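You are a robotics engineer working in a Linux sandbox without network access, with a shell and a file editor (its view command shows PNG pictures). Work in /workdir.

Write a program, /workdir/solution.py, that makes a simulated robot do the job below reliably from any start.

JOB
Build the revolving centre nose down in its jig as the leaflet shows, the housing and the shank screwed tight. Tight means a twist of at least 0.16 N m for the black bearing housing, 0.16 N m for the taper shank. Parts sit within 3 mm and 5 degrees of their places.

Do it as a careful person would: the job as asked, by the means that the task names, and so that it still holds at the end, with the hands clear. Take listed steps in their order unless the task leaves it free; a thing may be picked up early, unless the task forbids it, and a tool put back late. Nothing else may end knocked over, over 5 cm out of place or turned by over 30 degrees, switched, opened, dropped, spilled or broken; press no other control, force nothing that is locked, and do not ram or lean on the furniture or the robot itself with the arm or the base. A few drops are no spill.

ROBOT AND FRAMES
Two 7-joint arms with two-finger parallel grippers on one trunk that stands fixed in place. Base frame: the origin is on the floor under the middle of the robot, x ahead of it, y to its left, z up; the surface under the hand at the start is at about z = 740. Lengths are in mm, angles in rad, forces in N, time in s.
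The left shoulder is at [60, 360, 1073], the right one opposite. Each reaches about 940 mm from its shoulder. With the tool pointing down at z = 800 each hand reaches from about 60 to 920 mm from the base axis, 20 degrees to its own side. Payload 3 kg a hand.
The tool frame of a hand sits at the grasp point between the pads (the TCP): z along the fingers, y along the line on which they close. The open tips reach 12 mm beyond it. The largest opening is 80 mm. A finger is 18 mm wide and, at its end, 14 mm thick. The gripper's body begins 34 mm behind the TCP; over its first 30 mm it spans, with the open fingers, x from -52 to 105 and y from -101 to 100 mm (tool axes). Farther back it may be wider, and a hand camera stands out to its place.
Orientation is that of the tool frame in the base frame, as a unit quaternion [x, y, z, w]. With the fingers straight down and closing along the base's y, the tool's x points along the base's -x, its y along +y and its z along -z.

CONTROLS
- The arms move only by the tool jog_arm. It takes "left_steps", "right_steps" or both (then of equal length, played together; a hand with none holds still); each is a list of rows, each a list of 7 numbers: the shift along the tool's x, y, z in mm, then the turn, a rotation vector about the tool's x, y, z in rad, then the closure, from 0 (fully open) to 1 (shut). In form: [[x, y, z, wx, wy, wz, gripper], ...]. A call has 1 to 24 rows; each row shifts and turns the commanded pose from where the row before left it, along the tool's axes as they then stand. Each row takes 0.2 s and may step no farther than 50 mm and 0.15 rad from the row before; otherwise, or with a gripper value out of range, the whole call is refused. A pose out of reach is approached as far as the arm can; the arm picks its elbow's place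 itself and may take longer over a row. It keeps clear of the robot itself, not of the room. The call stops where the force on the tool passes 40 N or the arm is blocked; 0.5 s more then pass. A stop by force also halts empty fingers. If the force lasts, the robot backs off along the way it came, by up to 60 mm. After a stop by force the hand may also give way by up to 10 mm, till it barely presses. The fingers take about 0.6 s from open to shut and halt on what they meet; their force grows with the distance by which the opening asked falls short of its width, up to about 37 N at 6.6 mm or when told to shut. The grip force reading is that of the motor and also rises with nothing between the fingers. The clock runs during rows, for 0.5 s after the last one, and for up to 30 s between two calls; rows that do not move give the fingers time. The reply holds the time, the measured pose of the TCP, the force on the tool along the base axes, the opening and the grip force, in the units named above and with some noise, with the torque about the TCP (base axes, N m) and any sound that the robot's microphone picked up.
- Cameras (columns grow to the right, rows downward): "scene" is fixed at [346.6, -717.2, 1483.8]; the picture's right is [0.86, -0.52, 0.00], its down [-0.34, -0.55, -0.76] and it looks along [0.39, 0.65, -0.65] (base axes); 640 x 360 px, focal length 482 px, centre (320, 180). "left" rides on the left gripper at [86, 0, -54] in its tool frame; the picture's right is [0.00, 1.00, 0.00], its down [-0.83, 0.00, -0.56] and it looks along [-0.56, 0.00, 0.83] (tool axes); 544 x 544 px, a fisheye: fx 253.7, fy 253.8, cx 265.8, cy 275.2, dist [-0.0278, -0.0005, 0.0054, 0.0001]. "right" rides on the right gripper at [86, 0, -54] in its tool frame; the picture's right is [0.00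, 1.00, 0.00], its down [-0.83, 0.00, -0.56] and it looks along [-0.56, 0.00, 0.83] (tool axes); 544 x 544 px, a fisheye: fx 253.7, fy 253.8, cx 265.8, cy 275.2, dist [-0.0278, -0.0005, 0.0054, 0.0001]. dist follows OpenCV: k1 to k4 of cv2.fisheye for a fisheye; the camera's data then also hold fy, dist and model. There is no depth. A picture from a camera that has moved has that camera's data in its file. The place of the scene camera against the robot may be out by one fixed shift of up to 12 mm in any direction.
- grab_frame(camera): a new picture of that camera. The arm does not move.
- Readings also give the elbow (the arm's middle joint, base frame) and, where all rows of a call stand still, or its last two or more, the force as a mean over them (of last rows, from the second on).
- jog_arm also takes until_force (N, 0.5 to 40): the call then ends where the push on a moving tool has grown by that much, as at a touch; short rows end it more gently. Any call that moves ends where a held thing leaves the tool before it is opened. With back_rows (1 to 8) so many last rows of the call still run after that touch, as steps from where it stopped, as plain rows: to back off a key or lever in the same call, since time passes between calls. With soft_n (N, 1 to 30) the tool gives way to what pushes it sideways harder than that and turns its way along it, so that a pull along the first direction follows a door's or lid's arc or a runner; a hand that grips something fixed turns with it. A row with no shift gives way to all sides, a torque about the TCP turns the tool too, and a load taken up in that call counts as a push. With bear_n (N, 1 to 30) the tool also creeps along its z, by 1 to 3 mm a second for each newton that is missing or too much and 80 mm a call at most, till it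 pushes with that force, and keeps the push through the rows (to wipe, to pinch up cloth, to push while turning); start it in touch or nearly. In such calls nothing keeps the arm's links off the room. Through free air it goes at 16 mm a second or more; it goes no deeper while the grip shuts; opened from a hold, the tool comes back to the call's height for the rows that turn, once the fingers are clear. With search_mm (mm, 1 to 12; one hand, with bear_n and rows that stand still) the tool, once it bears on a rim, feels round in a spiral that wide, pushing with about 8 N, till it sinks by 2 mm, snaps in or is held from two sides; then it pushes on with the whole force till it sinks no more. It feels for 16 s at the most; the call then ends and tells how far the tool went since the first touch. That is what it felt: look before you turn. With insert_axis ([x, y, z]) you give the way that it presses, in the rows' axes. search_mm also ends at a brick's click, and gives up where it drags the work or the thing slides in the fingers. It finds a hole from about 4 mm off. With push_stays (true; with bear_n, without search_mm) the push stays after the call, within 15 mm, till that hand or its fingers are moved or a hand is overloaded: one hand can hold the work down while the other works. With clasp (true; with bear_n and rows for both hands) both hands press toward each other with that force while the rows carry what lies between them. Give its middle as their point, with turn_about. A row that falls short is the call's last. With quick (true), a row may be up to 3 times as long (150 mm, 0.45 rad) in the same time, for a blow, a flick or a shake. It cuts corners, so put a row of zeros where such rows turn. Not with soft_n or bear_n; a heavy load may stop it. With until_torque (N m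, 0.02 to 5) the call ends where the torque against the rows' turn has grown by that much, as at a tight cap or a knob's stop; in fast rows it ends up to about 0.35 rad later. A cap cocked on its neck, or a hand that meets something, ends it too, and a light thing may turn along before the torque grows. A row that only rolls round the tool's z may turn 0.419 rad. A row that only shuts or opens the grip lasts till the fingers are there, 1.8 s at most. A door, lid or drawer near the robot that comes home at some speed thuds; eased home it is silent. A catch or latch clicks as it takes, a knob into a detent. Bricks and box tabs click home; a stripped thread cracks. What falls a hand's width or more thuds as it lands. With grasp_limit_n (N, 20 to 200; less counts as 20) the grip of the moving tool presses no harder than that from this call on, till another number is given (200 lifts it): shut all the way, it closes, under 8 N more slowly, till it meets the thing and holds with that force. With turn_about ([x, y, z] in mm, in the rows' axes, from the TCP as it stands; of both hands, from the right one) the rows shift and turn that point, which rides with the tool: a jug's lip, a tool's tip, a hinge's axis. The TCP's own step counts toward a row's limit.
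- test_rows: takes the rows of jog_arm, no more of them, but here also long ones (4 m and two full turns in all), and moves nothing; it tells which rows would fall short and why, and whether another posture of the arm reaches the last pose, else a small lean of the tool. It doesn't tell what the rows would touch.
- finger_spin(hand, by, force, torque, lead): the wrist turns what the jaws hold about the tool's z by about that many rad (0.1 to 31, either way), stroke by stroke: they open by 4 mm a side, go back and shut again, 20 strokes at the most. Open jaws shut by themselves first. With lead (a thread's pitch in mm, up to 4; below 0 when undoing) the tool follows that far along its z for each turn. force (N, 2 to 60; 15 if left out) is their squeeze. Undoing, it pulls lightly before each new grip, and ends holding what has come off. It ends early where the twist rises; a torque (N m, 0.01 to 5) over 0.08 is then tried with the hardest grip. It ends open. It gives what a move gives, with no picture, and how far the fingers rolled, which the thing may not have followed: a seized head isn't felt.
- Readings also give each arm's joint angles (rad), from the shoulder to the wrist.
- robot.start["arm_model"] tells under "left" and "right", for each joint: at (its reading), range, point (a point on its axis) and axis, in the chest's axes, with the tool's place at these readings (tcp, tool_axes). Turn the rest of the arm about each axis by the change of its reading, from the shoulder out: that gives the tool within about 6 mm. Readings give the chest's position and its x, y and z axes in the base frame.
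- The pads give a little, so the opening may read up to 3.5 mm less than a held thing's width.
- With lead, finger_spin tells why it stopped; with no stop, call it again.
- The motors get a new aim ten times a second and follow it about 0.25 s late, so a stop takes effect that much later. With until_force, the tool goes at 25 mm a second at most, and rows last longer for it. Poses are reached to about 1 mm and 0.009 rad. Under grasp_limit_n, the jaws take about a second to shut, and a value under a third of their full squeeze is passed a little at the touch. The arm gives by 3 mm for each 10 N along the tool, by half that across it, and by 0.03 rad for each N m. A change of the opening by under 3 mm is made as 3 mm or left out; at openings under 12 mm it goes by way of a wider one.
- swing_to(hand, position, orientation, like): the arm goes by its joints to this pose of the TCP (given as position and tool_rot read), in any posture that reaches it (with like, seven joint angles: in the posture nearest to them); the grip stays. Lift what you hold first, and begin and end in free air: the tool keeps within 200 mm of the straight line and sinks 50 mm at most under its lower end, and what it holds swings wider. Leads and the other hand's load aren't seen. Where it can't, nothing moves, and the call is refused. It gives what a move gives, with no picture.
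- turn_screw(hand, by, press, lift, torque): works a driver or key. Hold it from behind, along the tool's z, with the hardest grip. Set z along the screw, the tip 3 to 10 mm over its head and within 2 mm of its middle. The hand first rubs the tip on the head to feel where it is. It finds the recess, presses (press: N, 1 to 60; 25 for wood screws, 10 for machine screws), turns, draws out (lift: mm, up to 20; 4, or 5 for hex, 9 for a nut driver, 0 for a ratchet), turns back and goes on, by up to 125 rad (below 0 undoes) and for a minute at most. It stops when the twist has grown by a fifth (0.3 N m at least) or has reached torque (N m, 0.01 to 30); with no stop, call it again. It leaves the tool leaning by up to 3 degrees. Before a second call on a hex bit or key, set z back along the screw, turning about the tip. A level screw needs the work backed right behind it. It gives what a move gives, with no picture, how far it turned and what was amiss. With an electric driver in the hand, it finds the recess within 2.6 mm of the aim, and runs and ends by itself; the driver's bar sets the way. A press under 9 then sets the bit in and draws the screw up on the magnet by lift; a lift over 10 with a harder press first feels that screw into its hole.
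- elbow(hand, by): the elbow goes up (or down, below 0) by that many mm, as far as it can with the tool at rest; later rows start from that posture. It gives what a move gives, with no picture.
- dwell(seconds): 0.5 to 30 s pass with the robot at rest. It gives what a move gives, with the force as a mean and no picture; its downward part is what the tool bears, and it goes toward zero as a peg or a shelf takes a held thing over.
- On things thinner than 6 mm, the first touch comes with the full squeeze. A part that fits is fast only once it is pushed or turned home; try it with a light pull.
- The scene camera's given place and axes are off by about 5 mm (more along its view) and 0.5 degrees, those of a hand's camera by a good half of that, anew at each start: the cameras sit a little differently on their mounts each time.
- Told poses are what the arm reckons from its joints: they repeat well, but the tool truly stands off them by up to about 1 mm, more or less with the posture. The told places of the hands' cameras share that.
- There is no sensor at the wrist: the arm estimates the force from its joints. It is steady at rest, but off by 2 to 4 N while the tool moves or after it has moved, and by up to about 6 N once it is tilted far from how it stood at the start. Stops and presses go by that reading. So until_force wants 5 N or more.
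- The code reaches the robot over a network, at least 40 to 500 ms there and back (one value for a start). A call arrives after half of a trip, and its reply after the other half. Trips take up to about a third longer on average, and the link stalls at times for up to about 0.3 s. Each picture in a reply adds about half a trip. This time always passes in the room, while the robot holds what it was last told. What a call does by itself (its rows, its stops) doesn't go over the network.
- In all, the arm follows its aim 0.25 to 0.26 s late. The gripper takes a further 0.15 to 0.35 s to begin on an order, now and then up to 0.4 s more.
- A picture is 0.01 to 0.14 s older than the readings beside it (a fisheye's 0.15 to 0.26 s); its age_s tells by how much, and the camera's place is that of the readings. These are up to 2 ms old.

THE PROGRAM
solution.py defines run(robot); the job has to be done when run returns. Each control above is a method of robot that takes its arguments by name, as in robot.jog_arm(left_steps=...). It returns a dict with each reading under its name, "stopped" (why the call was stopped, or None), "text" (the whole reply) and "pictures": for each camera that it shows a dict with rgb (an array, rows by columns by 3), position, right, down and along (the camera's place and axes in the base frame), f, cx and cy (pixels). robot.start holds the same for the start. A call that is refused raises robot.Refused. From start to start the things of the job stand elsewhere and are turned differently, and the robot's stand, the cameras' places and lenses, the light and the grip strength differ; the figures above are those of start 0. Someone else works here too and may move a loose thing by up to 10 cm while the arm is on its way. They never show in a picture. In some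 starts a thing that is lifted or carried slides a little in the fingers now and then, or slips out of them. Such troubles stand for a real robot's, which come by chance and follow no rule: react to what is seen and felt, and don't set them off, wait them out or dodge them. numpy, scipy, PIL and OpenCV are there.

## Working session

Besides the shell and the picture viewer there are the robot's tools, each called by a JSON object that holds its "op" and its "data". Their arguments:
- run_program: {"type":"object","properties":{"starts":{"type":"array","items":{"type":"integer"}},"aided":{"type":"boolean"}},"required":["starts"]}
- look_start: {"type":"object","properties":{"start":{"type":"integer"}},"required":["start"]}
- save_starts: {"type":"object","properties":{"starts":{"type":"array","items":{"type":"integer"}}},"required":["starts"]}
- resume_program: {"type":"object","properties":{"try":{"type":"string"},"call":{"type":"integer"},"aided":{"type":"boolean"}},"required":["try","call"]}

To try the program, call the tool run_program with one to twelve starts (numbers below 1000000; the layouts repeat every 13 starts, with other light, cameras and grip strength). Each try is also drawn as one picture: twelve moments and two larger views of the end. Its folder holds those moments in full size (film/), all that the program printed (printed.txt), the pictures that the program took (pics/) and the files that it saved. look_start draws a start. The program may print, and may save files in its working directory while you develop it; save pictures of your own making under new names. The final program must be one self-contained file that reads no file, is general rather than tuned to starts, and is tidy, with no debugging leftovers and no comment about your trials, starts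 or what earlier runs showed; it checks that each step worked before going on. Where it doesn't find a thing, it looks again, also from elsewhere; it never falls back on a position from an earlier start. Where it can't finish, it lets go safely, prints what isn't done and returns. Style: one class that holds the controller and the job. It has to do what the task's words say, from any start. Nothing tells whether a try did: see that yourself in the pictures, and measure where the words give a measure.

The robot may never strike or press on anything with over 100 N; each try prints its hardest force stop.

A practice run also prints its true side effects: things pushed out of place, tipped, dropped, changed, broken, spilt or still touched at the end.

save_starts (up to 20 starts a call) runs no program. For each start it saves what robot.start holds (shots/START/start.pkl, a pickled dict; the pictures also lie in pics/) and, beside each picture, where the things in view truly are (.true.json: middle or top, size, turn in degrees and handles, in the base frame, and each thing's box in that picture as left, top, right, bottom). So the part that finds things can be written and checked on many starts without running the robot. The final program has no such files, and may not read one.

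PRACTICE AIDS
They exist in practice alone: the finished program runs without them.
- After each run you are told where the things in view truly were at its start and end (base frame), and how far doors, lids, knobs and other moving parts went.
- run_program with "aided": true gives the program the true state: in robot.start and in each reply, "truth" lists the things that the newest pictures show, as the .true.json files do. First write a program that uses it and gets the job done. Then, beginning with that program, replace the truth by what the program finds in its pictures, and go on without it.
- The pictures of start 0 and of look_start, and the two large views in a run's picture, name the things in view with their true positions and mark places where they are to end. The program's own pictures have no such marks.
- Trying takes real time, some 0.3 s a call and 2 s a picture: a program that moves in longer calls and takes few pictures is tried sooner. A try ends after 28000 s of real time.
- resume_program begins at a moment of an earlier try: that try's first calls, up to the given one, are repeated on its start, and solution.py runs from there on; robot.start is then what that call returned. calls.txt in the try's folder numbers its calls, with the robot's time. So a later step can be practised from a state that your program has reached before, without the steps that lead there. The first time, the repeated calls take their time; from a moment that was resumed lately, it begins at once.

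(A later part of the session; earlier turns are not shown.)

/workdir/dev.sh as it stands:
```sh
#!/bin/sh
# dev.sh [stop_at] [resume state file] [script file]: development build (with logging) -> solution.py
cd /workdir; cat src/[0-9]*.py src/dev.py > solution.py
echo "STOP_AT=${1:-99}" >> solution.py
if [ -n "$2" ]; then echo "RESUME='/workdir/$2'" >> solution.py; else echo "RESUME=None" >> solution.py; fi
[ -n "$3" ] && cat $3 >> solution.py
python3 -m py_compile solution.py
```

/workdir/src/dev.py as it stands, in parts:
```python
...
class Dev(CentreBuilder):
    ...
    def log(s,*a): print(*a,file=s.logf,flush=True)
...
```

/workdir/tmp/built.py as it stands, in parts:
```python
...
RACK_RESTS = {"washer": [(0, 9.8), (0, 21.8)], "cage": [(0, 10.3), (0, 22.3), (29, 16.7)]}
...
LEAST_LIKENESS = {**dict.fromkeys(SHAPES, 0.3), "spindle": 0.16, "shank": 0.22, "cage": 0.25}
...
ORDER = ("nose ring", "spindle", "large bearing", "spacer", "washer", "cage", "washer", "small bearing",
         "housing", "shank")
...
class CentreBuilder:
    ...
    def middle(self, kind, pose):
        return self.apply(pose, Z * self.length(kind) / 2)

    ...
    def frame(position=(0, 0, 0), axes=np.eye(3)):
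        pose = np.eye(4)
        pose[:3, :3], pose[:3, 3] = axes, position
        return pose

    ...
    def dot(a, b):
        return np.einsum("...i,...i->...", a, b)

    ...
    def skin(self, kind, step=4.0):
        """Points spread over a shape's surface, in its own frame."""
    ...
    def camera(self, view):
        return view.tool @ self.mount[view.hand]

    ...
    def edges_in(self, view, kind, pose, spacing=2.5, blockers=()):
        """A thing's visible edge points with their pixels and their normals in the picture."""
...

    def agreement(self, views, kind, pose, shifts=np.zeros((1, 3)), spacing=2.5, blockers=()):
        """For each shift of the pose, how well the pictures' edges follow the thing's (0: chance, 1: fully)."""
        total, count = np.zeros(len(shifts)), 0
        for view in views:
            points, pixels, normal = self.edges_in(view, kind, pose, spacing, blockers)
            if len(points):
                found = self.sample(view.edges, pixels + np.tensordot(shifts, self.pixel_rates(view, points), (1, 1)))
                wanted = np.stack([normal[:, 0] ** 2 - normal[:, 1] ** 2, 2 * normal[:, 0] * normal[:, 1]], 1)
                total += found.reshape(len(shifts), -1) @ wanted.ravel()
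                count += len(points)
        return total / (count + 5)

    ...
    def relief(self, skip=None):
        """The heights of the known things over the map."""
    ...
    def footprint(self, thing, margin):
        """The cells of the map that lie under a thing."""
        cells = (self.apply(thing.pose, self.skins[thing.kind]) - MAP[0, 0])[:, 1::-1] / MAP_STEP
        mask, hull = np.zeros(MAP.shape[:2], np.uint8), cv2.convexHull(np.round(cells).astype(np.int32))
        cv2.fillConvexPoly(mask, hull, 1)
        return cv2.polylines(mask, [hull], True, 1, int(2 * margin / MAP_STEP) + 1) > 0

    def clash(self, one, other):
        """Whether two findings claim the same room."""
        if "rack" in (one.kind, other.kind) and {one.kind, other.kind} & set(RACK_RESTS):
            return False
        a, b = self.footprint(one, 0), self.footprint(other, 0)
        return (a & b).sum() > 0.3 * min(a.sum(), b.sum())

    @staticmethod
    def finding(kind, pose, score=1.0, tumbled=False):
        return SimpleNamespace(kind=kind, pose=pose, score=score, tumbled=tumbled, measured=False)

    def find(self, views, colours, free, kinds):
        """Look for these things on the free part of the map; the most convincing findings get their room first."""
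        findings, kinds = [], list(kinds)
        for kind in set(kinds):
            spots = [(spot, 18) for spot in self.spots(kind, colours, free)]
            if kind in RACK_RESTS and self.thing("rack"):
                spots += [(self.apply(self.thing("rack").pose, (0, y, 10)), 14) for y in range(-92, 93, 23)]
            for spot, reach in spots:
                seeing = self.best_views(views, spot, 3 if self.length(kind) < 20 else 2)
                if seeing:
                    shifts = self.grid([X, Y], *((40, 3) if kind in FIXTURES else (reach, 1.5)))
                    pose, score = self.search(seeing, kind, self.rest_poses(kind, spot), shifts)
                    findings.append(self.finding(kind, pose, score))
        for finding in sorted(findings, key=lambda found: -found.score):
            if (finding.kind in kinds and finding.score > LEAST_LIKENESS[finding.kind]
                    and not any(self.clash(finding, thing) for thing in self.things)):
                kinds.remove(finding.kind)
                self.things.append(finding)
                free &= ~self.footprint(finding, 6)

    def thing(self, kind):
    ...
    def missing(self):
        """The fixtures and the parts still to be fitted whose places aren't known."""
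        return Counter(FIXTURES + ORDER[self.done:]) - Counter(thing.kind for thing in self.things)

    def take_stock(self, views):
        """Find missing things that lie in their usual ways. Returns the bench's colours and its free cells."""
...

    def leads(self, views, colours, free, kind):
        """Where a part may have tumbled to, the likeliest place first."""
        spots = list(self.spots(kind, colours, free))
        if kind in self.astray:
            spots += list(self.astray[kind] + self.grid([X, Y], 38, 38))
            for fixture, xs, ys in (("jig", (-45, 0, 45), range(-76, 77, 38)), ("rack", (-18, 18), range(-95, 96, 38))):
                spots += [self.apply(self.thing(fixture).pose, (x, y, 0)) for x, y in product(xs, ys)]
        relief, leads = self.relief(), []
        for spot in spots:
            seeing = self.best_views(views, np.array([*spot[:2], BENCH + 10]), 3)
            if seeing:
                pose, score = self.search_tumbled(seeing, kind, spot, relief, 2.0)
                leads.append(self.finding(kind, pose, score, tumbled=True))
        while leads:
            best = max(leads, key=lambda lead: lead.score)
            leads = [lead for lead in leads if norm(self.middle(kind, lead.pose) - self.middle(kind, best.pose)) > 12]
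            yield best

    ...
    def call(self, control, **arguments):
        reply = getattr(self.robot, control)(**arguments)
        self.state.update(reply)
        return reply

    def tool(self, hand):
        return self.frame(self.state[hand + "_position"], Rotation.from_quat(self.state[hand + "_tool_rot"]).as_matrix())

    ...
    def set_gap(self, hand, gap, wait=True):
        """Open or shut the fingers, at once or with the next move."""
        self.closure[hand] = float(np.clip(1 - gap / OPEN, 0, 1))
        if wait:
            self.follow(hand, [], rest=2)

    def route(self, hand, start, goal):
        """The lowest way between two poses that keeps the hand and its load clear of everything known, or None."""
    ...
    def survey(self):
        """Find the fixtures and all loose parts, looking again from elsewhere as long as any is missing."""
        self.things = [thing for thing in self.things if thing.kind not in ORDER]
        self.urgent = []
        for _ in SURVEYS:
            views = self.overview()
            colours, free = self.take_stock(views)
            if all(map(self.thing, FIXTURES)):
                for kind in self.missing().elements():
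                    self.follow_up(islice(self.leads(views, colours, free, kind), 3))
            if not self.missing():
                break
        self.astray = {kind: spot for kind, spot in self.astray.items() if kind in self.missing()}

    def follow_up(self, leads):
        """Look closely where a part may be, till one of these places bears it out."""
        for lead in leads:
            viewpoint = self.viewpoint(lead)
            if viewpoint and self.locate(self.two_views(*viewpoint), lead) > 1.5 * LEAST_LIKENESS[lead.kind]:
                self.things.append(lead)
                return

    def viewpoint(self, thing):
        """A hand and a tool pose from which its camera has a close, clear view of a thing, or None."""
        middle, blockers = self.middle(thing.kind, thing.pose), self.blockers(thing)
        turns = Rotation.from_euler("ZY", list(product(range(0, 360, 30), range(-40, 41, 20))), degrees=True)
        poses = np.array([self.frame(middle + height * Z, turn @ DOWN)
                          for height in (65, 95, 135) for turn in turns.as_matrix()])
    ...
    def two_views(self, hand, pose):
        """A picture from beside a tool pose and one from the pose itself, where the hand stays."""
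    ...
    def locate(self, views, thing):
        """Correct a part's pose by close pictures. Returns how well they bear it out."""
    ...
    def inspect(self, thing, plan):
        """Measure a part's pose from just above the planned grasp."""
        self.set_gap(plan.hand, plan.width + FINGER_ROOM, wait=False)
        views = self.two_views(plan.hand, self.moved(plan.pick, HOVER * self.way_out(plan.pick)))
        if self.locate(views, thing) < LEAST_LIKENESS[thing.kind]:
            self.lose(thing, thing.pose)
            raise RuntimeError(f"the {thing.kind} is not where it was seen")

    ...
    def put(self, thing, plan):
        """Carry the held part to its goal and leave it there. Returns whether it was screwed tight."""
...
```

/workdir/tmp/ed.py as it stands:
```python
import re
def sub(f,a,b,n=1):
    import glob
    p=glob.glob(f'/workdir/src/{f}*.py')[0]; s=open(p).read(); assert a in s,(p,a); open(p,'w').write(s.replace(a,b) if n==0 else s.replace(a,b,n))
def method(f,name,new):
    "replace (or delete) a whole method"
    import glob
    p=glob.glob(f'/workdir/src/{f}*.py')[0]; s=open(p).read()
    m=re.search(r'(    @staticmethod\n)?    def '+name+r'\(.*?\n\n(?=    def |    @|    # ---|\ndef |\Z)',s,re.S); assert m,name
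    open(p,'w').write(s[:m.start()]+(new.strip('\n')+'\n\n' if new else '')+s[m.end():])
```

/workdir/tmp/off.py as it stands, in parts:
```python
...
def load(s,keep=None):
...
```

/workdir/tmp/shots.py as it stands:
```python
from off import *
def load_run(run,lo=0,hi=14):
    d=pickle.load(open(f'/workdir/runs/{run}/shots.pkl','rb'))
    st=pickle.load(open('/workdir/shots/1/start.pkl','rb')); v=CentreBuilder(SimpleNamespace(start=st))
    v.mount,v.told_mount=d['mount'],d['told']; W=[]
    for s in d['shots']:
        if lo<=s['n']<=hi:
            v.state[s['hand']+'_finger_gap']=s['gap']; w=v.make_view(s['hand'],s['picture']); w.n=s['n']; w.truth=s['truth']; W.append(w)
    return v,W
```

View /workdir/tmp/a.png

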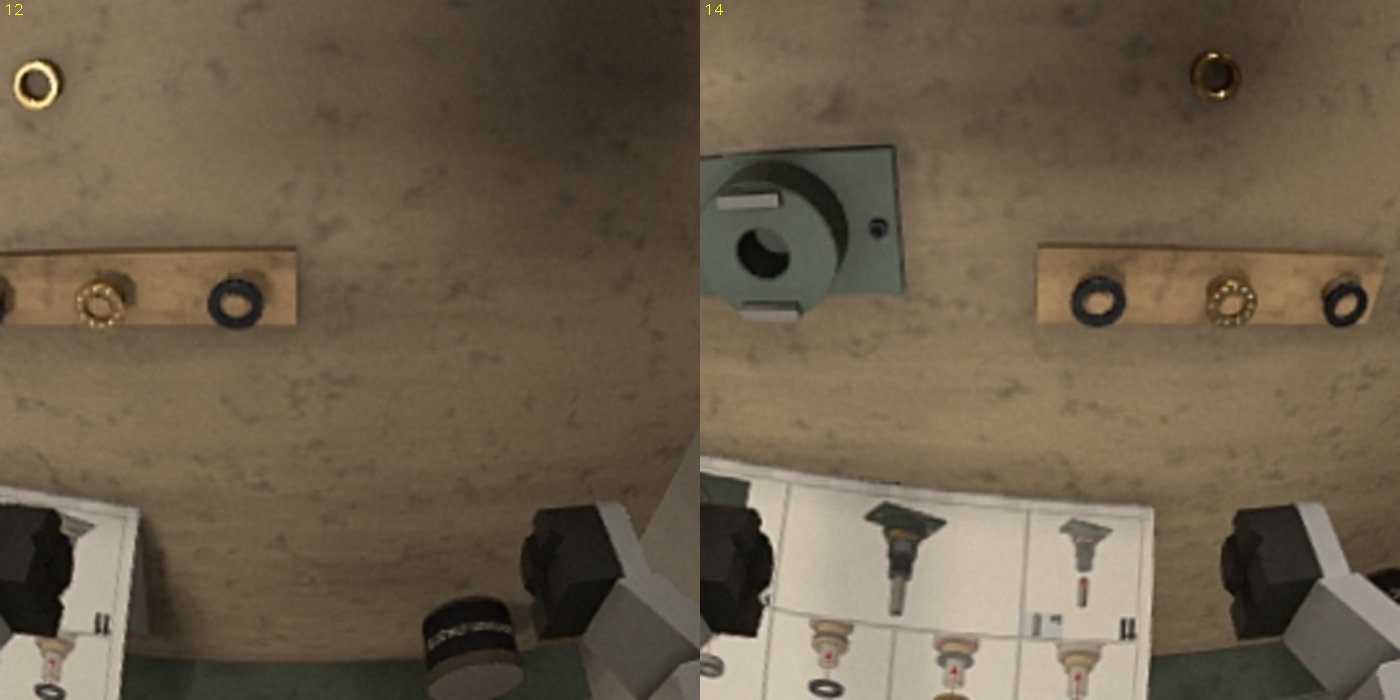

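```bash
cd /workdir; cat > tmp/scores.py <<'E'
import re,glob,sys,collections,numpy as np
S=collections.defaultdict(list); V=collections.defaultdict(list)
for pat in sys.argv[1:]:
  for f in sorted(glob.glob(f'/workdir/runs/{pat}*/log.txt')):
    L=open(f).read().splitlines(); last=None; mode=None
    for l in L:
        if l.startswith('stock'):
            for k,sc in re.findall(r'([a-z ]{3,5})\[[^\]]*\](\d\.\d\d)',l): V[k.strip()].append(float(sc))
        if l.startswith(' >'):
            if mode=='inspect' and last: S[last[0]].append(last[1:])
            mode=l.split()[1]; last=None
        m=re.match(r'\s+fit#\d+ ([a-z ]+) \[([^\]]*)\].*score (\S+)(?: true \[([^\]]*)\])?',l)
        if m: 
            e=np.linalg.norm(np.array(m[2].split(),float)-np.array(m[4].split(','),float)) if m[4] else 0
            last=(m[1],float(m[3]),round(e,1))
for k,v in S.items(): print(k,' '.join(f'{a:.2f}'+(f'({e})' if e>1.8 else '') for a,e in sorted(v)[:14]).replace('0.','.'),len(v))
for k,v in V.items(): print('survey',k,sorted(v)[:6])
E
python3 tmp/scores.py 013 016 017
```

```text
large bearing .76 .78 .79 .81 .82 .84 .85 .85 .85 .85 .85 .86 .88 .88 15
nose ring .62 .63 .66 .69 .71 .71 .72 .73 .73 .74 .74 .75 .75 .77 14
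spindle .32 .33 .37 .38 .38 .41 .41(2.2) .41(2.5) .44 .48 .48 .49 .52 .54 17
spacer .13(183.3) .74 .75 .82 .82 .84 .85 .86 .86 .86 .87 .89 .89 .90 15
washer .88 .88 .88 .88 .88 .89 .89 .90 .90 .91 .91 .91 .91 .91 24
cage .27(15.4) .66 .67(1.9) .77 .79 .80 .80 .82 .83 .83 .83 .89 .89 .91 14
small bearing .73 .75 .77 .77 .77 .78 .82 .83 .85 .86 .87 .88 .89(2.0) 13
housing .53 .59 .59 .60 .60 .60 .61 .61 .63 .63 .65 .67 .67 .68 31
shank .28 .38 .42 .44 .44 .44 .46 .46 .48 .49 .50 .51 .53 .53 28
survey leafl [1.0, 1.0, 1.0, 1.0, 1.0, 1.0]
survey jig [0.69, 0.7, 0.72, 0.72, 0.73, 0.73]
survey block [0.74, 0.75, 0.75, 0.75, 0.77, 0.77]
survey rack [0.64, 0.65, 0.68, 0.68, 0.7, 0.71]
survey large [0.81, 0.83, 0.84, 0.85, 0.85, 0.85]
survey nose [0.66, 0.68, 0.68, 0.68, 0.69, 0.69]
survey housi [0.55, 0.56, 0.57, 0.59, 0.59, 0.59]
survey shank [0.4, 0.42, 0.49, 0.5, 0.52, 0.52]
survey spind [0.23, 0.25, 0.29, 0.3, 0.31, 0.32]
survey washe [0.69, 0.77, 0.77, 0.77, 0.79, 0.79]
survey space [0.7, 0.71, 0.72, 0.73, 0.74, 0.75]
survey small [0.58, 0.59, 0.62, 0.62, 0.64, 0.64]
survey cage [0.39, 0.42, 0.44, 0.44, 0.46, 0.47]
survey work [1.0, 1.0, 1.0, 1.0]
```

```bash
cd /workdir/tmp; cp -r ../src src_v2; cat > e4.py <<'E'
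from ed import *
method('30','clash','''
    def clash(self, one, other):
        """Whether two findings claim the same room."""
        if "rack" in (one.kind, other.kind) and {one.kind, other.kind} & set(RACK_RESTS):
            return False
        a, b = self.footprint(one, 0), self.footprint(other, 0)
        return (a & b).sum() > 0.3 * min(a.sum(), b.sum())

    def best_set(self, kinds, findings):
        """At most one finding for each of these kinds, none in another's room, with the highest sum of scores."""
        if not kinds:
            return []
        sets = [self.best_set(kinds[1:], findings)]
        for choice in [finding for finding in findings if finding.kind == kinds[0]][:3]:
            others = [finding for finding in findings if finding.kind in kinds[1:] and not self.clash(finding, choice)]
            sets.append([choice, *self.best_set(kinds[1:], others)])
        return max(sets, key=lambda chosen: sum(finding.score for finding in chosen))
''')
sub('30','''        """Look for these things on the free part of the map; the most convincing findings get their room first."""
        findings, kinds = [], list(kinds)
''','''        """Look for these things on the free part of the map."""
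        findings, distinct = [], []
''')
sub('30','''            if (finding.kind in kinds and finding.score > LEAST_LIKENESS[finding.kind]
                    and not any(self.clash(finding, thing) for thing in self.things)):
                kinds.remove(finding.kind)
                self.things.append(finding)
                free &= ~self.footprint(finding, 6)
''','''            rivals = self.things + [other for other in distinct if other.kind == finding.kind]
            if finding.score > LEAST_LIKENESS[finding.kind] and not any(self.clash(finding, other) for other in rivals):
                distinct.append(finding)
        for finding in self.best_set(kinds, distinct):
            self.things.append(finding)
            free &= ~self.footprint(finding, 6)
''')
sub('30','''    def leads(self, views, colours, free, kind):
''','''    def unexplained(self, view):
        """The view without the edges that the known things account for."""
        known = np.zeros_like(view.edges)
        for thing in self.things:
            points, pixels, normal = self.edges_in(view, thing.kind, thing.pose, 1.5)
            radii = 2 + 1.2 * view.lens["f"] / norm(points - self.camera(view)[:3, 3], axis=1)
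            for pixel, radius, way in zip(pixels.round().astype(int).tolist(), radii, self.doubled(normal).tolist()):
                cv2.circle(known, pixel, int(radius), way, -1)
        rest = view.edges - np.maximum(self.dot(view.edges, known), 0)[..., None] * known
        return SimpleNamespace(**{**vars(view), "edges": rest})

    def leads(self, views, colours, free, kind):
''')
sub('30','''        relief, leads = self.relief(), []
''','''        views, relief, leads = [self.unexplained(view) for view in views], self.relief(), []
''')
sub('20','''                wanted = np.stack([normal[:, 0] ** 2 - normal[:, 1] ** 2, 2 * normal[:, 0] * normal[:, 1]], 1)
                total += found.reshape(len(shifts), -1) @ wanted.ravel()
''','''                total += found.reshape(len(shifts), -1) @ self.doubled(normal).ravel()
''')
sub('20','''    def agreement(self''','''    @staticmethod
    def doubled(ways):
        """Directions with their angles doubled, so that opposite ones are alike."""
        return np.stack([ways[:, 0] ** 2 - ways[:, 1] ** 2, 2 * ways[:, 0] * ways[:, 1]], 1)

    def agreement(self''')
E
python3 e4.py; cat > f4.py <<'E'
from shots import *
run=sys.argv[1]
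v,W=load_run(run); t=time.time(); v.take_stock(W); print(f'{time.time()-t:.0f}s',[(t.kind[:4],v.middle(t.kind,t.pose).round(),round(t.score,2)) for t in v.things if t.kind in('cage','spacer')])
for st,lo,hi,kind in ((195,196,209,'cage'),(223,224,241,'cage'),(84,85,98,'spindle'),(298,299,313,'small bearing')):
    d=pickle.load(open(f'/workdir/runs/{run}/state{st}.pkl','rb'))
    v,W=load_run(run,lo,hi); v.things=[t for t in d['things'] if t.kind not in ORDER]; v.shapes=d['shapes']; v.skins={k:v.skin(k) for k in v.shapes}; v.done=d['done']; v.astray=d['astray']
    c,f=v.take_stock(W); t=time.time(); L=list(v.leads(W,c,f,kind)); print(kind,len(W),list(v.missing()),f'{time.time()-t:.0f}s',[(v.middle(kind,l.pose).round(),round(l.score,2)) for l in L[:4]])
E
OMP_NUM_THREADS=1 python3 f4.py 017_start3
```

```text
16s [('spac', array([693., 200., 745.]), np.float64(0.69)), ('cage', array([807., 221., 757.]), np.float64(0.46))]
cage 5 ['cage'] 24s [(array([788.,  93., 742.]), np.float64(0.66)), (array([782., 105., 755.]), np.float64(0.24)), (array([811., 144., 765.]), np.float64(0.2)), (array([790., 193., 761.]), np.float64(0.18))]
cage 7 ['cage'] 23s [(array([788.,  93., 742.]), np.float64(0.69)), (array([782., 104., 754.]), np.float64(0.24)), (array([811., 168., 762.]), np.float64(0.2)), (array([790., 196., 761.]), np.float64(0.18))]
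spindle 5 ['spindle'] 86s [(array([ 749., -200.,  757.]), np.float64(0.3)), (array([ 763., -178.,  767.]), np.float64(0.12)), (array([ 728., -213.,  765.]), np.float64(0.11)), (array([ 770., -200.,  759.]), np.float64(0.1))]
small bearing 6 ['small bearing'] 31s [(array([680.,  27., 744.]), np.float64(0.66)), (array([983., 154., 772.]), np.float64(0.39)), (array([978., 166., 757.]), np.float64(0.38)), (array([735., -10., 796.]), np.float64(0.32))]
```

```bash
cd /workdir/tmp; cat > e5.py <<'E'
from ed import *
method('60','follow_up','''
    def follow_up(self, leads):
        """Look closely at the places where a part may be, and keep the one that bears it out best."""
        borne_out = []
        for lead in leads:
            viewpoint, least = self.viewpoint(lead), LEAST_LIKENESS[lead.kind]
            lead.score = self.locate(list(map(self.unexplained, self.two_views(*viewpoint))), lead) if viewpoint else 0
            if lead.score > 1.3 * least:
                borne_out.append(lead)
            if lead.score > 1.8 * least:
                break
        self.things += sorted(borne_out, key=lambda lead: lead.score)[-1:]
''')
sub('60','''        if self.locate(views, thing) < LEAST_LIKENESS[thing.kind]:
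''','''        if self.locate(views, thing) < max(LEAST_LIKENESS[thing.kind], 0.55 * thing.score):
''')
E
python3 e5.py; cat > drop.py <<'E'

# ---- practice only: let parts go on the way, to exercise the recovery
def script(v):
    rng=np.random.default_rng(int(abs(v.state['right_position'][0]*1000+v.state['left_position'][1]*10))+SEED); dropped=Counter(); put=Dev.put
    def faulty(s,thing,plan):
        if rng.random()<P_DROP.get(thing.kind,P_DROP['*']) and dropped[s.done]<1:
            dropped[s.done]+=1; hand=plan.hand
            way=s.route(hand,s.tool(hand),s.frame(plan.drop*Z)@plan.place); k=int(rng.integers(0,len(way)+3)); way=(way+way[-1:]*9)[:k+5]
            rows=s.rows(hand,s.tool(hand),way)
            for r in rows[k:]: r[6]=float(max(0,1-(plan.width+14)/80))
            while rows:
                n=len(rows)%24 or 24
                if s.call('jog_arm',**{hand+'_steps':rows[:n]})['stopped']: break
                rows=rows[n:]
            s.set_gap(hand,0)
            raise RuntimeError(f'TEST DROP {thing.kind} at {s.tool(hand)[:3,3].round()}')
        return put(s,thing,plan)
    Dev.put=faulty
    Dev.run(v)
SEED=0; P_DROP={'*':0.45}
E
cd ..; ./dev.sh 99 "" tmp/drop.py
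```

```text
(no output)
```

{"op": "run_program", "data": {"starts": [8,9,10,11,13,15,18,19], "aided": true}}

```text
start 8: the program ran to its end; ended at 721 s after 229 calls; force stops 0; side effects: none; picture: runs/018_start8/film.png
truly, at the start (base frame, mm): bronze nose ring middle [675.0, -81.0, 751.0], turned -76.0 degrees; pointed spindle middle [640.0, 27.0, 756.0], turned -93.0 degrees; large ball bearing middle [676.0, 167.0, 745.0], turned 40.0 degrees; bronze spacer middle [630.0, 234.0, 745.0], turned 96.0 degrees; black thrust washer middle [805.0, 290.0, 762.0], turned -90.0 degrees; ball cage middle [805.0, 220.0, 762.0], turned -90.0 degrees; black thrust washer middle [805.0, 150.0, 762.0], turned -90.0 degrees; small ball bearing middle [915.0, 349.0, 744.0], turned 127.0 degrees; black bearing housing middle [882.0, -336.0, 764.0], turned 22.0 degrees; taper shank middle [644.0, -212.0, 751.0], turned -83.0 degrees
truly, at the end (base frame, mm): bronze nose ring middle [770.0, -31.0, 787.0], turned -89.0 degrees; pointed spindle middle [767.0, -42.0, 820.0], turned 158.0 degrees; large ball bearing middle [676.0, 167.0, 745.0], turned 40.0 degrees; bronze spacer middle [630.0, 234.0, 745.0], turned 96.0 degrees; black thrust washer middle [805.0, 290.0, 762.0], turned -90.0 degrees; ball cage middle [805.0, 220.0, 762.0], turned -90.0 degrees; black thrust washer middle [805.0, 150.0, 762.0], turned -90.0 degrees; small ball bearing middle [915.0, 349.0, 744.0], turned 127.0 degrees; black bearing housing middle [882.0, -336.0, 764.0], turned 22.0 degrees; taper shank middle [644.0, -212.0, 751.0], turned -83.0 degrees
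[50 d1] TEST DROP spindle at [770. -13. 885.]
[136 d1] not found: spindle
[225 d1] not found: spindle
not fitted: spindle, large bearing, spacer, washer, cage, washer, small bearing, housing, shank
done 1 calls 229 real 2489s

start 9: the program ran to its end; ended at 1195 s after 416 calls; force stops 0; side effects: none; picture: runs/018_start9/film.png
truly, at the start (base frame, mm): bronze nose ring middle [633.0, 77.0, 751.0], turned -28.0 degrees; pointed spindle middle [876.0, -353.0, 756.0], turned -153.0 degrees; large ball bearing middle [837.0, -55.0, 745.0], turned -65.0 degrees; bronze spacer middle [714.0, 359.0, 745.0], turned 121.0 degrees; black thrust washer middle [805.0, 290.0, 762.0], turned -90.0 degrees; ball cage middle [803.0, 219.0, 762.0], turned -88.0 degrees; black thrust washer middle [805.0, 150.0, 762.0], turned -90.0 degrees; small ball bearing middle [633.0, -64.0, 744.0], turned 117.0 degrees; black bearing housing middle [791.0, -140.0, 764.0], turned 89.0 degrees; taper shank middle [602.0, -241.0, 751.0], turned 46.0 degrees
truly, at the end (base frame, mm): bronze nose ring middle [770.0, -10.0, 787.0], turned 90.0 degrees; pointed spindle middle [770.0, -10.0, 799.0], turned 13.0 degrees; large ball bearing middle [770.0, -10.0, 807.0], turned -126.0 degrees; bronze spacer middle [718.0, 219.0, 745.0], turned 112.0 degrees; black thrust washer middle [805.0, 290.0, 762.0], turned -90.0 degrees; ball cage middle [803.0, 219.0, 762.0], turned -88.0 degrees; black thrust washer middle [805.0, 150.0, 762.0], turned -90.0 degrees; small ball bearing middle [633.0, -64.0, 744.0], turned 117.0 degrees; black bearing housing middle [764.0, -110.0, 764.0], turned 133.0 degrees; taper shank middle [602.0, -241.0, 751.0], turned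 46.0 degrees
[44 d0] the nose ring did not come up with the hand
[101 d1] TEST DROP spindle at [794. -93. 916.]
[131 d1] there is no way to take the spindle
[221 d3] TEST DROP spacer at [749. 121. 877.]
[315 d3] not found: spacer
[411 d3] not found: spacer
not fitted: spacer, washer, cage, washer, small bearing, housing, shank
done 3 calls 416 real 2616s

start 10: the program ran to its end; ended at 1481 s after 495 calls; force stops 1, the hardest at 40 N; side effects: none; picture: runs/018_start10/film.png
truly, at the start (base frame, mm): bronze nose ring middle [828.0, -230.0, 751.0], turned 84.0 degrees; pointed spindle middle [884.0, -107.0, 756.0], turned 57.0 degrees; large ball bearing middle [604.0, -122.0, 745.0], turned -53.0 degrees; bronze spacer middle [710.0, 254.0, 745.0], turned 177.0 degrees; black thrust washer middle [805.0, 190.0, 762.0], turned -90.0 degrees; ball cage middle [803.0, 144.0, 750.0], turned -95.0 degrees; black thrust washer middle [805.0, 50.0, 762.0], turned -90.0 degrees; small ball bearing middle [746.0, 22.0, 744.0], turned 59.0 degrees; black bearing housing middle [674.0, 108.0, 764.0], turned 104.0 degrees; taper shank middle [880.0, -346.0, 751.0], turned -25.0 degrees
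truly, at the end (base frame, mm): bronze nose ring middle [770.0, -110.0, 787.0], turned 89.0 degrees; black bearing housing middle [770.0, -110.0, 826.0], turned -159.0 degrees; taper shank middle [770.0, -110.0, 894.0], turned -40.0 degrees
[50 d1] TEST DROP spindle at [650. -36. 790.]
[214 d7] the fingers did not close on the small bearing
[268 d8] TEST DROP housing at [647.  46. 834.]
[362 d9] TEST DROP shank at [ 857. -343.  863.]
[415 d9] the right hand was stopped on its way: stopped in row 4 (right hand): the held thing left the tool; the comman
the centre is built; the housing and the shank are tight
done 10 calls 495 real 3211s

start 11: the program ran to its end; ended at 2609 s after 767 calls; force stops 1, the hardest at 40 N; side effects: none; picture: runs/018_start11/film.png
truly, at the start (base frame, mm): bronze nose ring middle [629.0, -171.0, 751.0], turned 68.0 degrees; pointed spindle middle [653.0, -543.0, 756.0], turned 107.0 degrees; large ball bearing middle [728.0, 153.0, 745.0], turned -9.0 degrees; bronze spacer middle [589.0, 49.0, 745.0], turned -94.0 degrees; black thrust washer middle [805.0, 190.0, 762.0], turned -90.0 degrees; ball cage middle [804.0, 144.0, 750.0], turned -92.0 degrees; black thrust washer middle [805.0, 50.0, 762.0], turned -90.0 degrees; small ball bearing middle [873.0, 82.0, 744.0], turned 55.0 degrees; black bearing housing middle [891.0, -293.0, 764.0], turned 81.0 degrees; taper shank middle [585.0, -370.0, 751.0], turned -104.0 degrees
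truly, at the end (base frame, mm): bronze nose ring middle [770.0, -110.0, 787.0], turned 90.0 degrees; pointed spindle middle [770.0, -110.0, 799.0], turned -168.0 degrees; large ball bearing middle [770.0, -110.0, 807.0], turned -80.0 degrees; bronze spacer middle [771.0, -110.0, 849.0], turned -114.0 degrees; black thrust washer middle [805.0, 190.0, 762.0], turned -90.0 degrees; ball cage middle [804.0, 144.0, 750.0], turned -92.0 degrees; black thrust washer middle [805.0, 50.0, 762.0], turned -90.0 degrees; small ball bearing middle [873.0, 82.0, 744.0], turned 55.0 degrees; black bearing housing middle [891.0, -293.0, 764.0], turned 81.0 degrees; taper shank middle [585.0, -370.0, 751.0], turned -104.0 degrees
[97 d3] TEST DROP spacer at [ 772. -109.  877.]
[121 d3] there is no way to take the spacer
[195 d3] there is no way to take the spacer
[267 d3] there is no way to take the spacer
[313 d3] there is no way to take the spacer
[329 d3] the right hand fell short of its goal
[387 d3] the right hand fell short of its goal
[449 d3] the right hand fell short of its goal
[507 d3] the right hand fell short of its goal
[582 d3] not found: spacer
[648 d3] there is no way to take the spacer
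[675 d3] there is no way to take the spacer
[719 d3] there is no way to take the spacer
[763 d3] there is no way to take the spacer
not fitted: spacer, washer, cage, washer, small bearing, housing, shank
done 3 calls 767 real 3619s

start 13: the program ran to its end; ended at 1538 s after 564 calls; force stops 0; side effects: none; picture: runs/018_start13/film.png
truly, at the start (base frame, mm): bronze nose ring middle [605.0, 270.0, 751.0], turned -101.0 degrees; pointed spindle middle [860.0, -156.0, 756.0], turned -170.0 degrees; large ball bearing middle [852.0, -56.0, 745.0], turned 168.0 degrees; bronze spacer middle [738.0, 92.0, 745.0], turned 121.0 degrees; black thrust washer middle [805.0, 190.0, 762.0], turned -90.0 degrees; ball cage middle [811.0, 94.0, 750.0], turned -86.0 degrees; black thrust washer middle [805.0, 50.0, 762.0], turned -90.0 degrees; small ball bearing middle [840.0, 291.0, 744.0], turned -153.0 degrees; black bearing housing middle [778.0, -275.0, 764.0], turned -147.0 degrees; taper shank middle [840.0, -412.0, 751.0], turned 62.0 degrees
truly, at the end (base frame, mm): bronze nose ring middle [770.0, -111.0, 787.0], turned -92.0 degrees; black bearing housing middle [770.0, -111.0, 826.0], turned -69.0 degrees; taper shank middle [770.0, -111.0, 894.0], turned -135.0 degrees
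[68 d1] TEST DROP spindle at [ 848. -177.  897.]
[122 d2] TEST DROP large bearing at [ 751. -103.  878.]
[196 d4] TEST DROP washer at [ 772. -111.  875.]
[275 d5] TEST DROP cage at [810.  72. 888.]
[475 d9] TEST DROP shank at [ 762. -380.  973.]
the centre is built; the housing and the shank are tight
done 10 calls 564 real 2993s

start 15: the program ran to its end; ended at 571 s after 206 calls; force stops 0; side effects: none; picture: runs/018_start15/film.png
truly, at the start (base frame, mm): bronze nose ring middle [848.0, 385.0, 751.0], turned -170.0 degrees; pointed spindle middle [644.0, -8.0, 756.0], turned 74.0 degrees; large ball bearing middle [717.0, 394.0, 745.0], turned 30.0 degrees; bronze spacer middle [747.0, 119.0, 745.0], turned -85.0 degrees; black thrust washer middle [805.0, 290.0, 762.0], turned -90.0 degrees; ball cage middle [800.0, 199.0, 756.0], turned -84.0 degrees; black thrust washer middle [805.0, 150.0, 762.0], turned -90.0 degrees; small ball bearing middle [864.0, 241.0, 744.0], turned 98.0 degrees; black bearing housing middle [645.0, -138.0, 764.0], turned -108.0 degrees; taper shank middle [856.0, -126.0, 751.0], turned 111.0 degrees
truly, at the end (base frame, mm): bronze nose ring middle [804.0, 118.0, 764.0], turned 115.0 degrees; pointed spindle middle [644.0, -8.0, 756.0], turned 74.0 degrees; large ball bearing middle [717.0, 394.0, 745.0], turned 30.0 degrees; bronze spacer middle [747.0, 119.0, 745.0], turned -85.0 degrees; black thrust washer middle [805.0, 290.0, 762.0], turned -90.0 degrees; ball cage middle [800.0, 199.0, 756.0], turned -84.0 degrees; black thrust washer middle [810.0, 147.0, 766.0], turned -91.0 degrees; small ball bearing middle [864.0, 241.0, 744.0], turned 98.0 degrees; black bearing housing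 middle [645.0, -138.0, 764.0], turned -108.0 degrees; taper shank middle [856.0, -126.0, 751.0], turned 111.0 degrees
[31 d0] TEST DROP nose ring at [780.  30. 830.]
[117 d0] not found: washer
[202 d0] not found: washer
not fitted: nose ring, spindle, large bearing, spacer, washer, cage, washer, small bearing, housing, shank
done 0 calls 206 real 1199s

start 18: the program ran to its end; ended at 2296 s after 634 calls; force stops 0; side effects: centre spindle on the floor; picture: runs/018_start18/film.png
truly, at the start (base frame, mm): bronze nose ring middle [625.0, -64.0, 751.0], turned 101.0 degrees; pointed spindle middle [829.0, -251.0, 756.0], turned 127.0 degrees; large ball bearing middle [639.0, 39.0, 745.0], turned 12.0 degrees; bronze spacer middle [666.0, -240.0, 745.0], turned -23.0 degrees; black thrust washer middle [805.0, 140.0, 762.0], turned -90.0 degrees; ball cage middle [809.0, 89.0, 757.0], turned -93.0 degrees; black thrust washer middle [805.0, 0.0, 762.0], turned -90.0 degrees; small ball bearing middle [790.0, 235.0, 744.0], turned -151.0 degrees; black bearing housing middle [873.0, -19.0, 764.0], turned -43.0 degrees; taper shank middle [656.0, -417.0, 751.0], turned 70.0 degrees
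truly, at the end (base frame, mm): bronze nose ring middle [770.0, -159.0, 787.0], turned -90.0 degrees; pointed spindle middle [339.0, 93.0, 16.0], turned 158.0 degrees; large ball bearing middle [639.0, 39.0, 745.0], turned 12.0 degrees; bronze spacer middle [666.0, -240.0, 745.0], turned -23.0 degrees; black thrust washer middle [805.0, 140.0, 762.0], turned -90.0 degrees; ball cage middle [809.0, 89.0, 757.0], turned -93.0 degrees; black thrust washer middle [805.0, 0.0, 762.0], turned -90.0 degrees; small ball bearing middle [790.0, 235.0, 744.0], turned -151.0 degrees; black bearing housing middle [873.0, -19.0, 764.0], turned -43.0 degrees; taper shank middle [656.0, -417.0, 751.0], turned 70.0 degrees
[30 d0] TEST DROP nose ring at [ 770. -160.  816.]
[66 d0] there is no way to take the nose ring
[104 d0] there is no way to take the nose ring
[139 d0] there is no way to take the nose ring
[176 d0] there is no way to take the nose ring
[210 d0] there is no way to take the nose ring
[245 d0] there is no way to take the nose ring
[282 d0] there is no way to take the nose ring
[317 d0] there is no way to take the nose ring
[355 d0] there is no way to take the nose ring
[401 d0] the nose ring did not come up with the hand
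[491 d1] TEST DROP spindle at [ 760. -156.  914.]
[557 d1] not found: spindle
[630 d1] not found: spindle
not fitted: spindle, large bearing, spacer, washer, cage, washer, small bearing, housing, shank
done 1 calls 634 real 4625s

start 19: the program ran to its end; ended at 1515 s after 543 calls; force stops 1, the hardest at 43 N; side effects: none; picture: runs/018_start19/film.png
truly, at the start (base frame, mm): bronze nose ring middle [615.0, 76.0, 751.0], turned 88.0 degrees; pointed spindle middle [707.0, -249.0, 756.0], turned 62.0 degrees; large ball bearing middle [731.0, 103.0, 745.0], turned 2.0 degrees; bronze spacer middle [881.0, -145.0, 745.0], turned 103.0 degrees; black thrust washer middle [805.0, 140.0, 762.0], turned -90.0 degrees; ball cage middle [805.0, 50.0, 757.0], turned -84.0 degrees; black thrust washer middle [805.0, 0.0, 762.0], turned -90.0 degrees; small ball bearing middle [637.0, -115.0, 744.0], turned -28.0 degrees; black bearing housing middle [595.0, -223.0, 764.0], turned -108.0 degrees; taper shank middle [810.0, -308.0, 751.0], turned 117.0 degrees
truly, at the end (base frame, mm): bronze nose ring middle [770.0, -161.0, 787.0], turned 90.0 degrees; pointed spindle middle [770.0, -160.0, 799.0], turned 149.0 degrees; large ball bearing middle [771.0, -160.0, 807.0], turned -53.0 degrees; bronze spacer middle [770.0, -160.0, 818.0], turned 57.0 degrees; black thrust washer middle [770.0, -160.0, 825.0], turned -101.0 degrees; ball cage middle [805.0, 50.0, 757.0], turned -84.0 degrees; black thrust washer middle [770.0, -160.0, 829.0], turned -150.0 degrees; small ball bearing middle [637.0, -115.0, 744.0], turned -28.0 degrees; black bearing housing middle [595.0, -223.0, 764.0], turned -108.0 degrees; taper shank middle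 [810.0, -308.0, 751.0], turned 117.0 degrees
[49 d1] TEST DROP spindle at [ 771. -161.  884.]
[171 d4] TEST DROP washer at [ 771. -159.  873.]
[226 d4] not found: washer
[269 d4] the right hand fell short of its goal
[334 d4] the right hand fell short of its goal
[357 d4] the right hand fell short of its goal
[400 d4] the right hand fell short of its goal
[424 d4] the right hand fell short of its goal
[449 d4] there is no way to take the washer
[465 d4] the right hand fell short of its goal
[539 d4] the washer does not go home
not fitted: washer, cage, washer, small bearing, housing, shank
done 4 calls 543 real 3066s
```

```bash
cd /workdir; cat > tmp/ar.sh <<'E'
#!/bin/sh
# ar.sh run call before after: log lines around a call number
grep -B${3:-5} -A${4:-10} -E "^    $2 " /workdir/runs/$1/log.txt | grep -v " look " | sed "s/'until_force'/uf/; s/, 'insert_axis'[^}]*//; s/  */ /g; s/'//g" | cut -c1-${W:-150}
E
chmod +x tmp/ar.sh; echo 8; tmp/ar.sh 018_start8 50 5 14; grep leads runs/018_start8/log.txt | cut -c1-150 | head -2; echo 9; tmp/ar.sh 018_start9 44 3 3;  tmp/ar.sh 018_start9 131 26 8 | grep -E "fit|!!|plan"; echo 10;  tmp/ar.sh 018_start10 214 9 2; echo 11; tmp/ar.sh 018_start11 329 8 2
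```

```text
8
 45 R 9 {uf: 8} t111 [620.7, 28.1, 760.3] 34d F [0.4, -0.8, 0.2] gap 22.9 0.0 
 46 R 2 t112 [620.7, 28.0, 760.4] 34d F [0.2, -0.6, 0.6] gap 14.6 37.2 
 47 R 4 t114 [621.0, 27.6, 805.2] 34d F [-0.2, 0.3, -4.9] gap 14.6 37.1 
 48 R 4 t116 [620.6, 27.8, 878.8] 34d F [1.3, 0.8, -2.1] gap 14.6 36.7 
 49 R 24 t121 [770.2, -12.6, 884.8] 50d F [-0.8, -1.0, -0.8] gap 28.5 0.1 
 50 R 2 t122 [770.2, -12.6, 884.8] 50d F [-0.5, -0.9, -0.9] gap 0.0 28.4 
 !! trouble TEST DROP spindle at [770. -13. 885.]
 > recover
 > let_go
 51 R 2 t124 [770.2, -12.6, 884.8] 50d F [-0.4, -1.0, -0.8] gap 24.1 0.0 
 52 R 3 t126 [770.7, -13.1, 930.0] 50d F [0.5, 0.7, -0.6] gap 24.1 0.1 
## state52 done=1
 > survey
 53 R 2 t127 [770.7, -13.0, 929.9] 50d F [0.6, 0.7, -0.7] gap 80.0 0.1 
 54 R 20 t132 [768.1, -549.8, 941.2] 0d F [-0.8, -0.5, -0.3] gap 80.0 0.1 
 56 R 9 t134 [769.8, -400.0, 938.9] 0d F [-0.2, -0.7, 0.0] gap 80.0 0.0 
 58 R 9 t137 [770.1, -240.2, 939.6] 0d F [0.6, -0.2, 1.4] gap 80.0 0.0 
  !! leads spindle 462s [776 -15 834]8d 0.11 [725  38 756]85d 0.07 [780 -22 814]86d 0.07 [768  57 765]76d 0.07
  !! leads spindle 315s [910 -21 769]62d 0.14 [870 -11 787]1d 0.13 [776 -18 817]50d 0.11 [830  -5 815]66d 0.11
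9
 41 R 6 t103 [632.9, 77.8, 803.5] 0d F [0.8, -0.7, -0.1] gap 58.9 0.0 
 42 R 9 {uf: 8} t106 [633.0, 77.3, 758.8] 0d F [-0.3, -0.9, 0.5] gap 58.9 0.1 
 43 R 2 t107 [632.9, 77.1, 758.5] 0d F [0.2, -0.5, 1.3] gap 49.9 22.9 
 44 R 4 t109 [632.4, 77.5, 801.6] 0d F [0.3, -1.9, -1.8] gap 17.4 0.1 STOP row 4: the held thing left the tool 
 !! trouble the nose ring did not come up with the hand
 > recover
 45 R 3 t110 [632.9, 77.5, 801.6] 0d F [0.1, -1.8, -1.6] gap 0.0 17.7 
 !! leads spindle 308s [755 -82 782]50d 0.18 [ 907 -165 757]79d 0.17 [ 752 -117 802]63d 0.14 [751 -52 789]55d 0.12
 fit#17 spindle [ 752.47 -101.04 756. ] d [ -2.63 -19.09 0. ] tilt 84.0 score 0.12 true [926.0, -148.0, 756.0] tilt 90 yaw 166.0
 fit#18 spindle [753.62 -99.62 755.99] d [ 1.15 1.42 -0.01] tilt 84.0 score 0.11 true [926.0, -148.0, 756.0] tilt 90 yaw 166.0
 fit#19 spindle [744.4 -89.73 765.5 ] d [-10.7 -7.78 10.5 ] tilt 66.2 score 0.06 true [926.0, -148.0, 756.0] tilt 90 yaw 166.0
 fit#20 spindle [744.32 -89.69 765.79] d [-0.08 0.03 0.29] tilt 65.9 score 0.07 true [926.0, -148.0, 756.0] tilt 90 yaw 166.0
 fit#21 spindle [ 923.26 -150.34 756. ] d [16.22 14.95 0. ] tilt 84.0 score 0.38 true [926.0, -148.0, 756.0] tilt 90 yaw 166.0
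 fit#22 spindle [ 924.15 -149.5 755.97] d [ 0.89 0.83 -0.03] tilt 84.0 score 0.42 true [926.0, -148.0, 756.0] tilt 90 yaw 166.0
 fit#23 spindle [ 911.93 -165.1 761.91] d [4.89 0.19 6.91] tilt 68.3 score 0.19 true [926.0, -148.0, 756.0] tilt 90 yaw 166.0
 fit#24 spindle [ 912.96 -164.4 761.4 ] d [ 1.03 0.7 -0.51] tilt 68.0 score 0.21 true [926.0, -148.0, 756.0] tilt 90 yaw 166.0
 fit#25 spindle [ 925.4 -147.65 756. ] d [1.24 1.85 0. ] tilt 84.0 score 0.31 true [926.0, -148.0, 756.0] tilt 90 yaw 166.0
 fit#26 spindle [ 925.38 -147.69 755.89] d [-0.02 -0.04 -0.11] tilt 84.0 score 0.31 true [926.0, -148.0, 756.0] tilt 90 yaw 166.0
 fit#27 spindle [ 922.71 -161.51 755.81] d [ -1.44 -12.01 0.81] tilt 72.1 score 0.14 true [926.0, -148.0, 756.0] tilt 90 yaw 166.0
 fit#28 spindle [ 922.5 -161.5 756.5] d [-0.22 0.01 0.69] tilt 72.4 score 0.14 true [926.0, -148.0, 756.0] tilt 90 yaw 166.0
 plan 28.9s None
 !! trouble there is no way to take the spindle
10
 209 R 6 t553 [745.8, 23.0, 797.4] 0d F [-0.5, -0.2, 0.2] gap 36.6 0.1 
 fit#32 small bearing [745.66 21.08 744.5 ] d [-0.04 -1.68 0. ] tilt 0.0 score 0.63 true [746.0, 22.0, 744.0] tilt 0 yaw 59.0
 fit#33 small bearing [745.78 21.28 744.3 ] d [ 0.12 0.21 -0.2 ] tilt 0.0 score 0.64 true [746.0, 22.0, 744.0] tilt 0 yaw 59.0
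 plan 1.0s right 0>0 w28 cost 0.5 final True
 > pick
 212 R 5 t556 [745.4, 21.7, 797.2] 0d F [0.3, 0.1, 1.2] gap 36.6 0.1 
 213 R 9 {uf: 8} t558 [746.5, 20.9, 752.2] 0d F [0.4, -0.1, 1.4] gap 36.6 0.2 
 214 R 2 t559 [746.4, 20.8, 752.2] 0d F [-0.6, -0.8, 0.8] gap 0.0 31.6 
 !! trouble the fingers did not close on the small bearing
 > recover
11
 321 R 9 t1098 [770.4, -240.3, 939.5] 0d F [1.4, 0.8, 1.4] gap 79.9 0.0 
 323 R 9 t1101 [769.8, -90.0, 939.9] 0d F [0.9, 0.6, 1.0] gap 79.9 0.1 
 325 L 2 t1104 [480.5, 389.3, 1029.7] 0d F [0.7, -0.3, -0.3] gap 79.7 0.0 
 326 R 18 t1105 [770.1, -90.5, 959.6] 0d F [1.5, 0.3, 1.0] gap 79.9 0.1 right hand out of reach, approached as far as the arm can: row 1 (row 1: joint
 327 R 18 t1106 [769.8, -92.0, 968.4] 0d F [0.5, -0.4, 1.1] gap 79.9 0.1 right hand out of reach, approached as far as the arm can: row 1 (row 1: join
 328 R 17 t1107 [770.7, -93.9, 978.6] 0d F [1.8, 0.3, 0.3] gap 79.9 0.1 right hand out of reach, approached as far as the arm can: row 1 (row 1: joint
 329 R 17 t1108 [770.8, -96.0, 987.6] 0d F [0.8, 0.5, 0.6] gap 79.9 0.0 right hand out of reach, approached as far as the arm can: row 1 (row 1: joint
 !! trouble the right hand fell short of its goal
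 > recover
```

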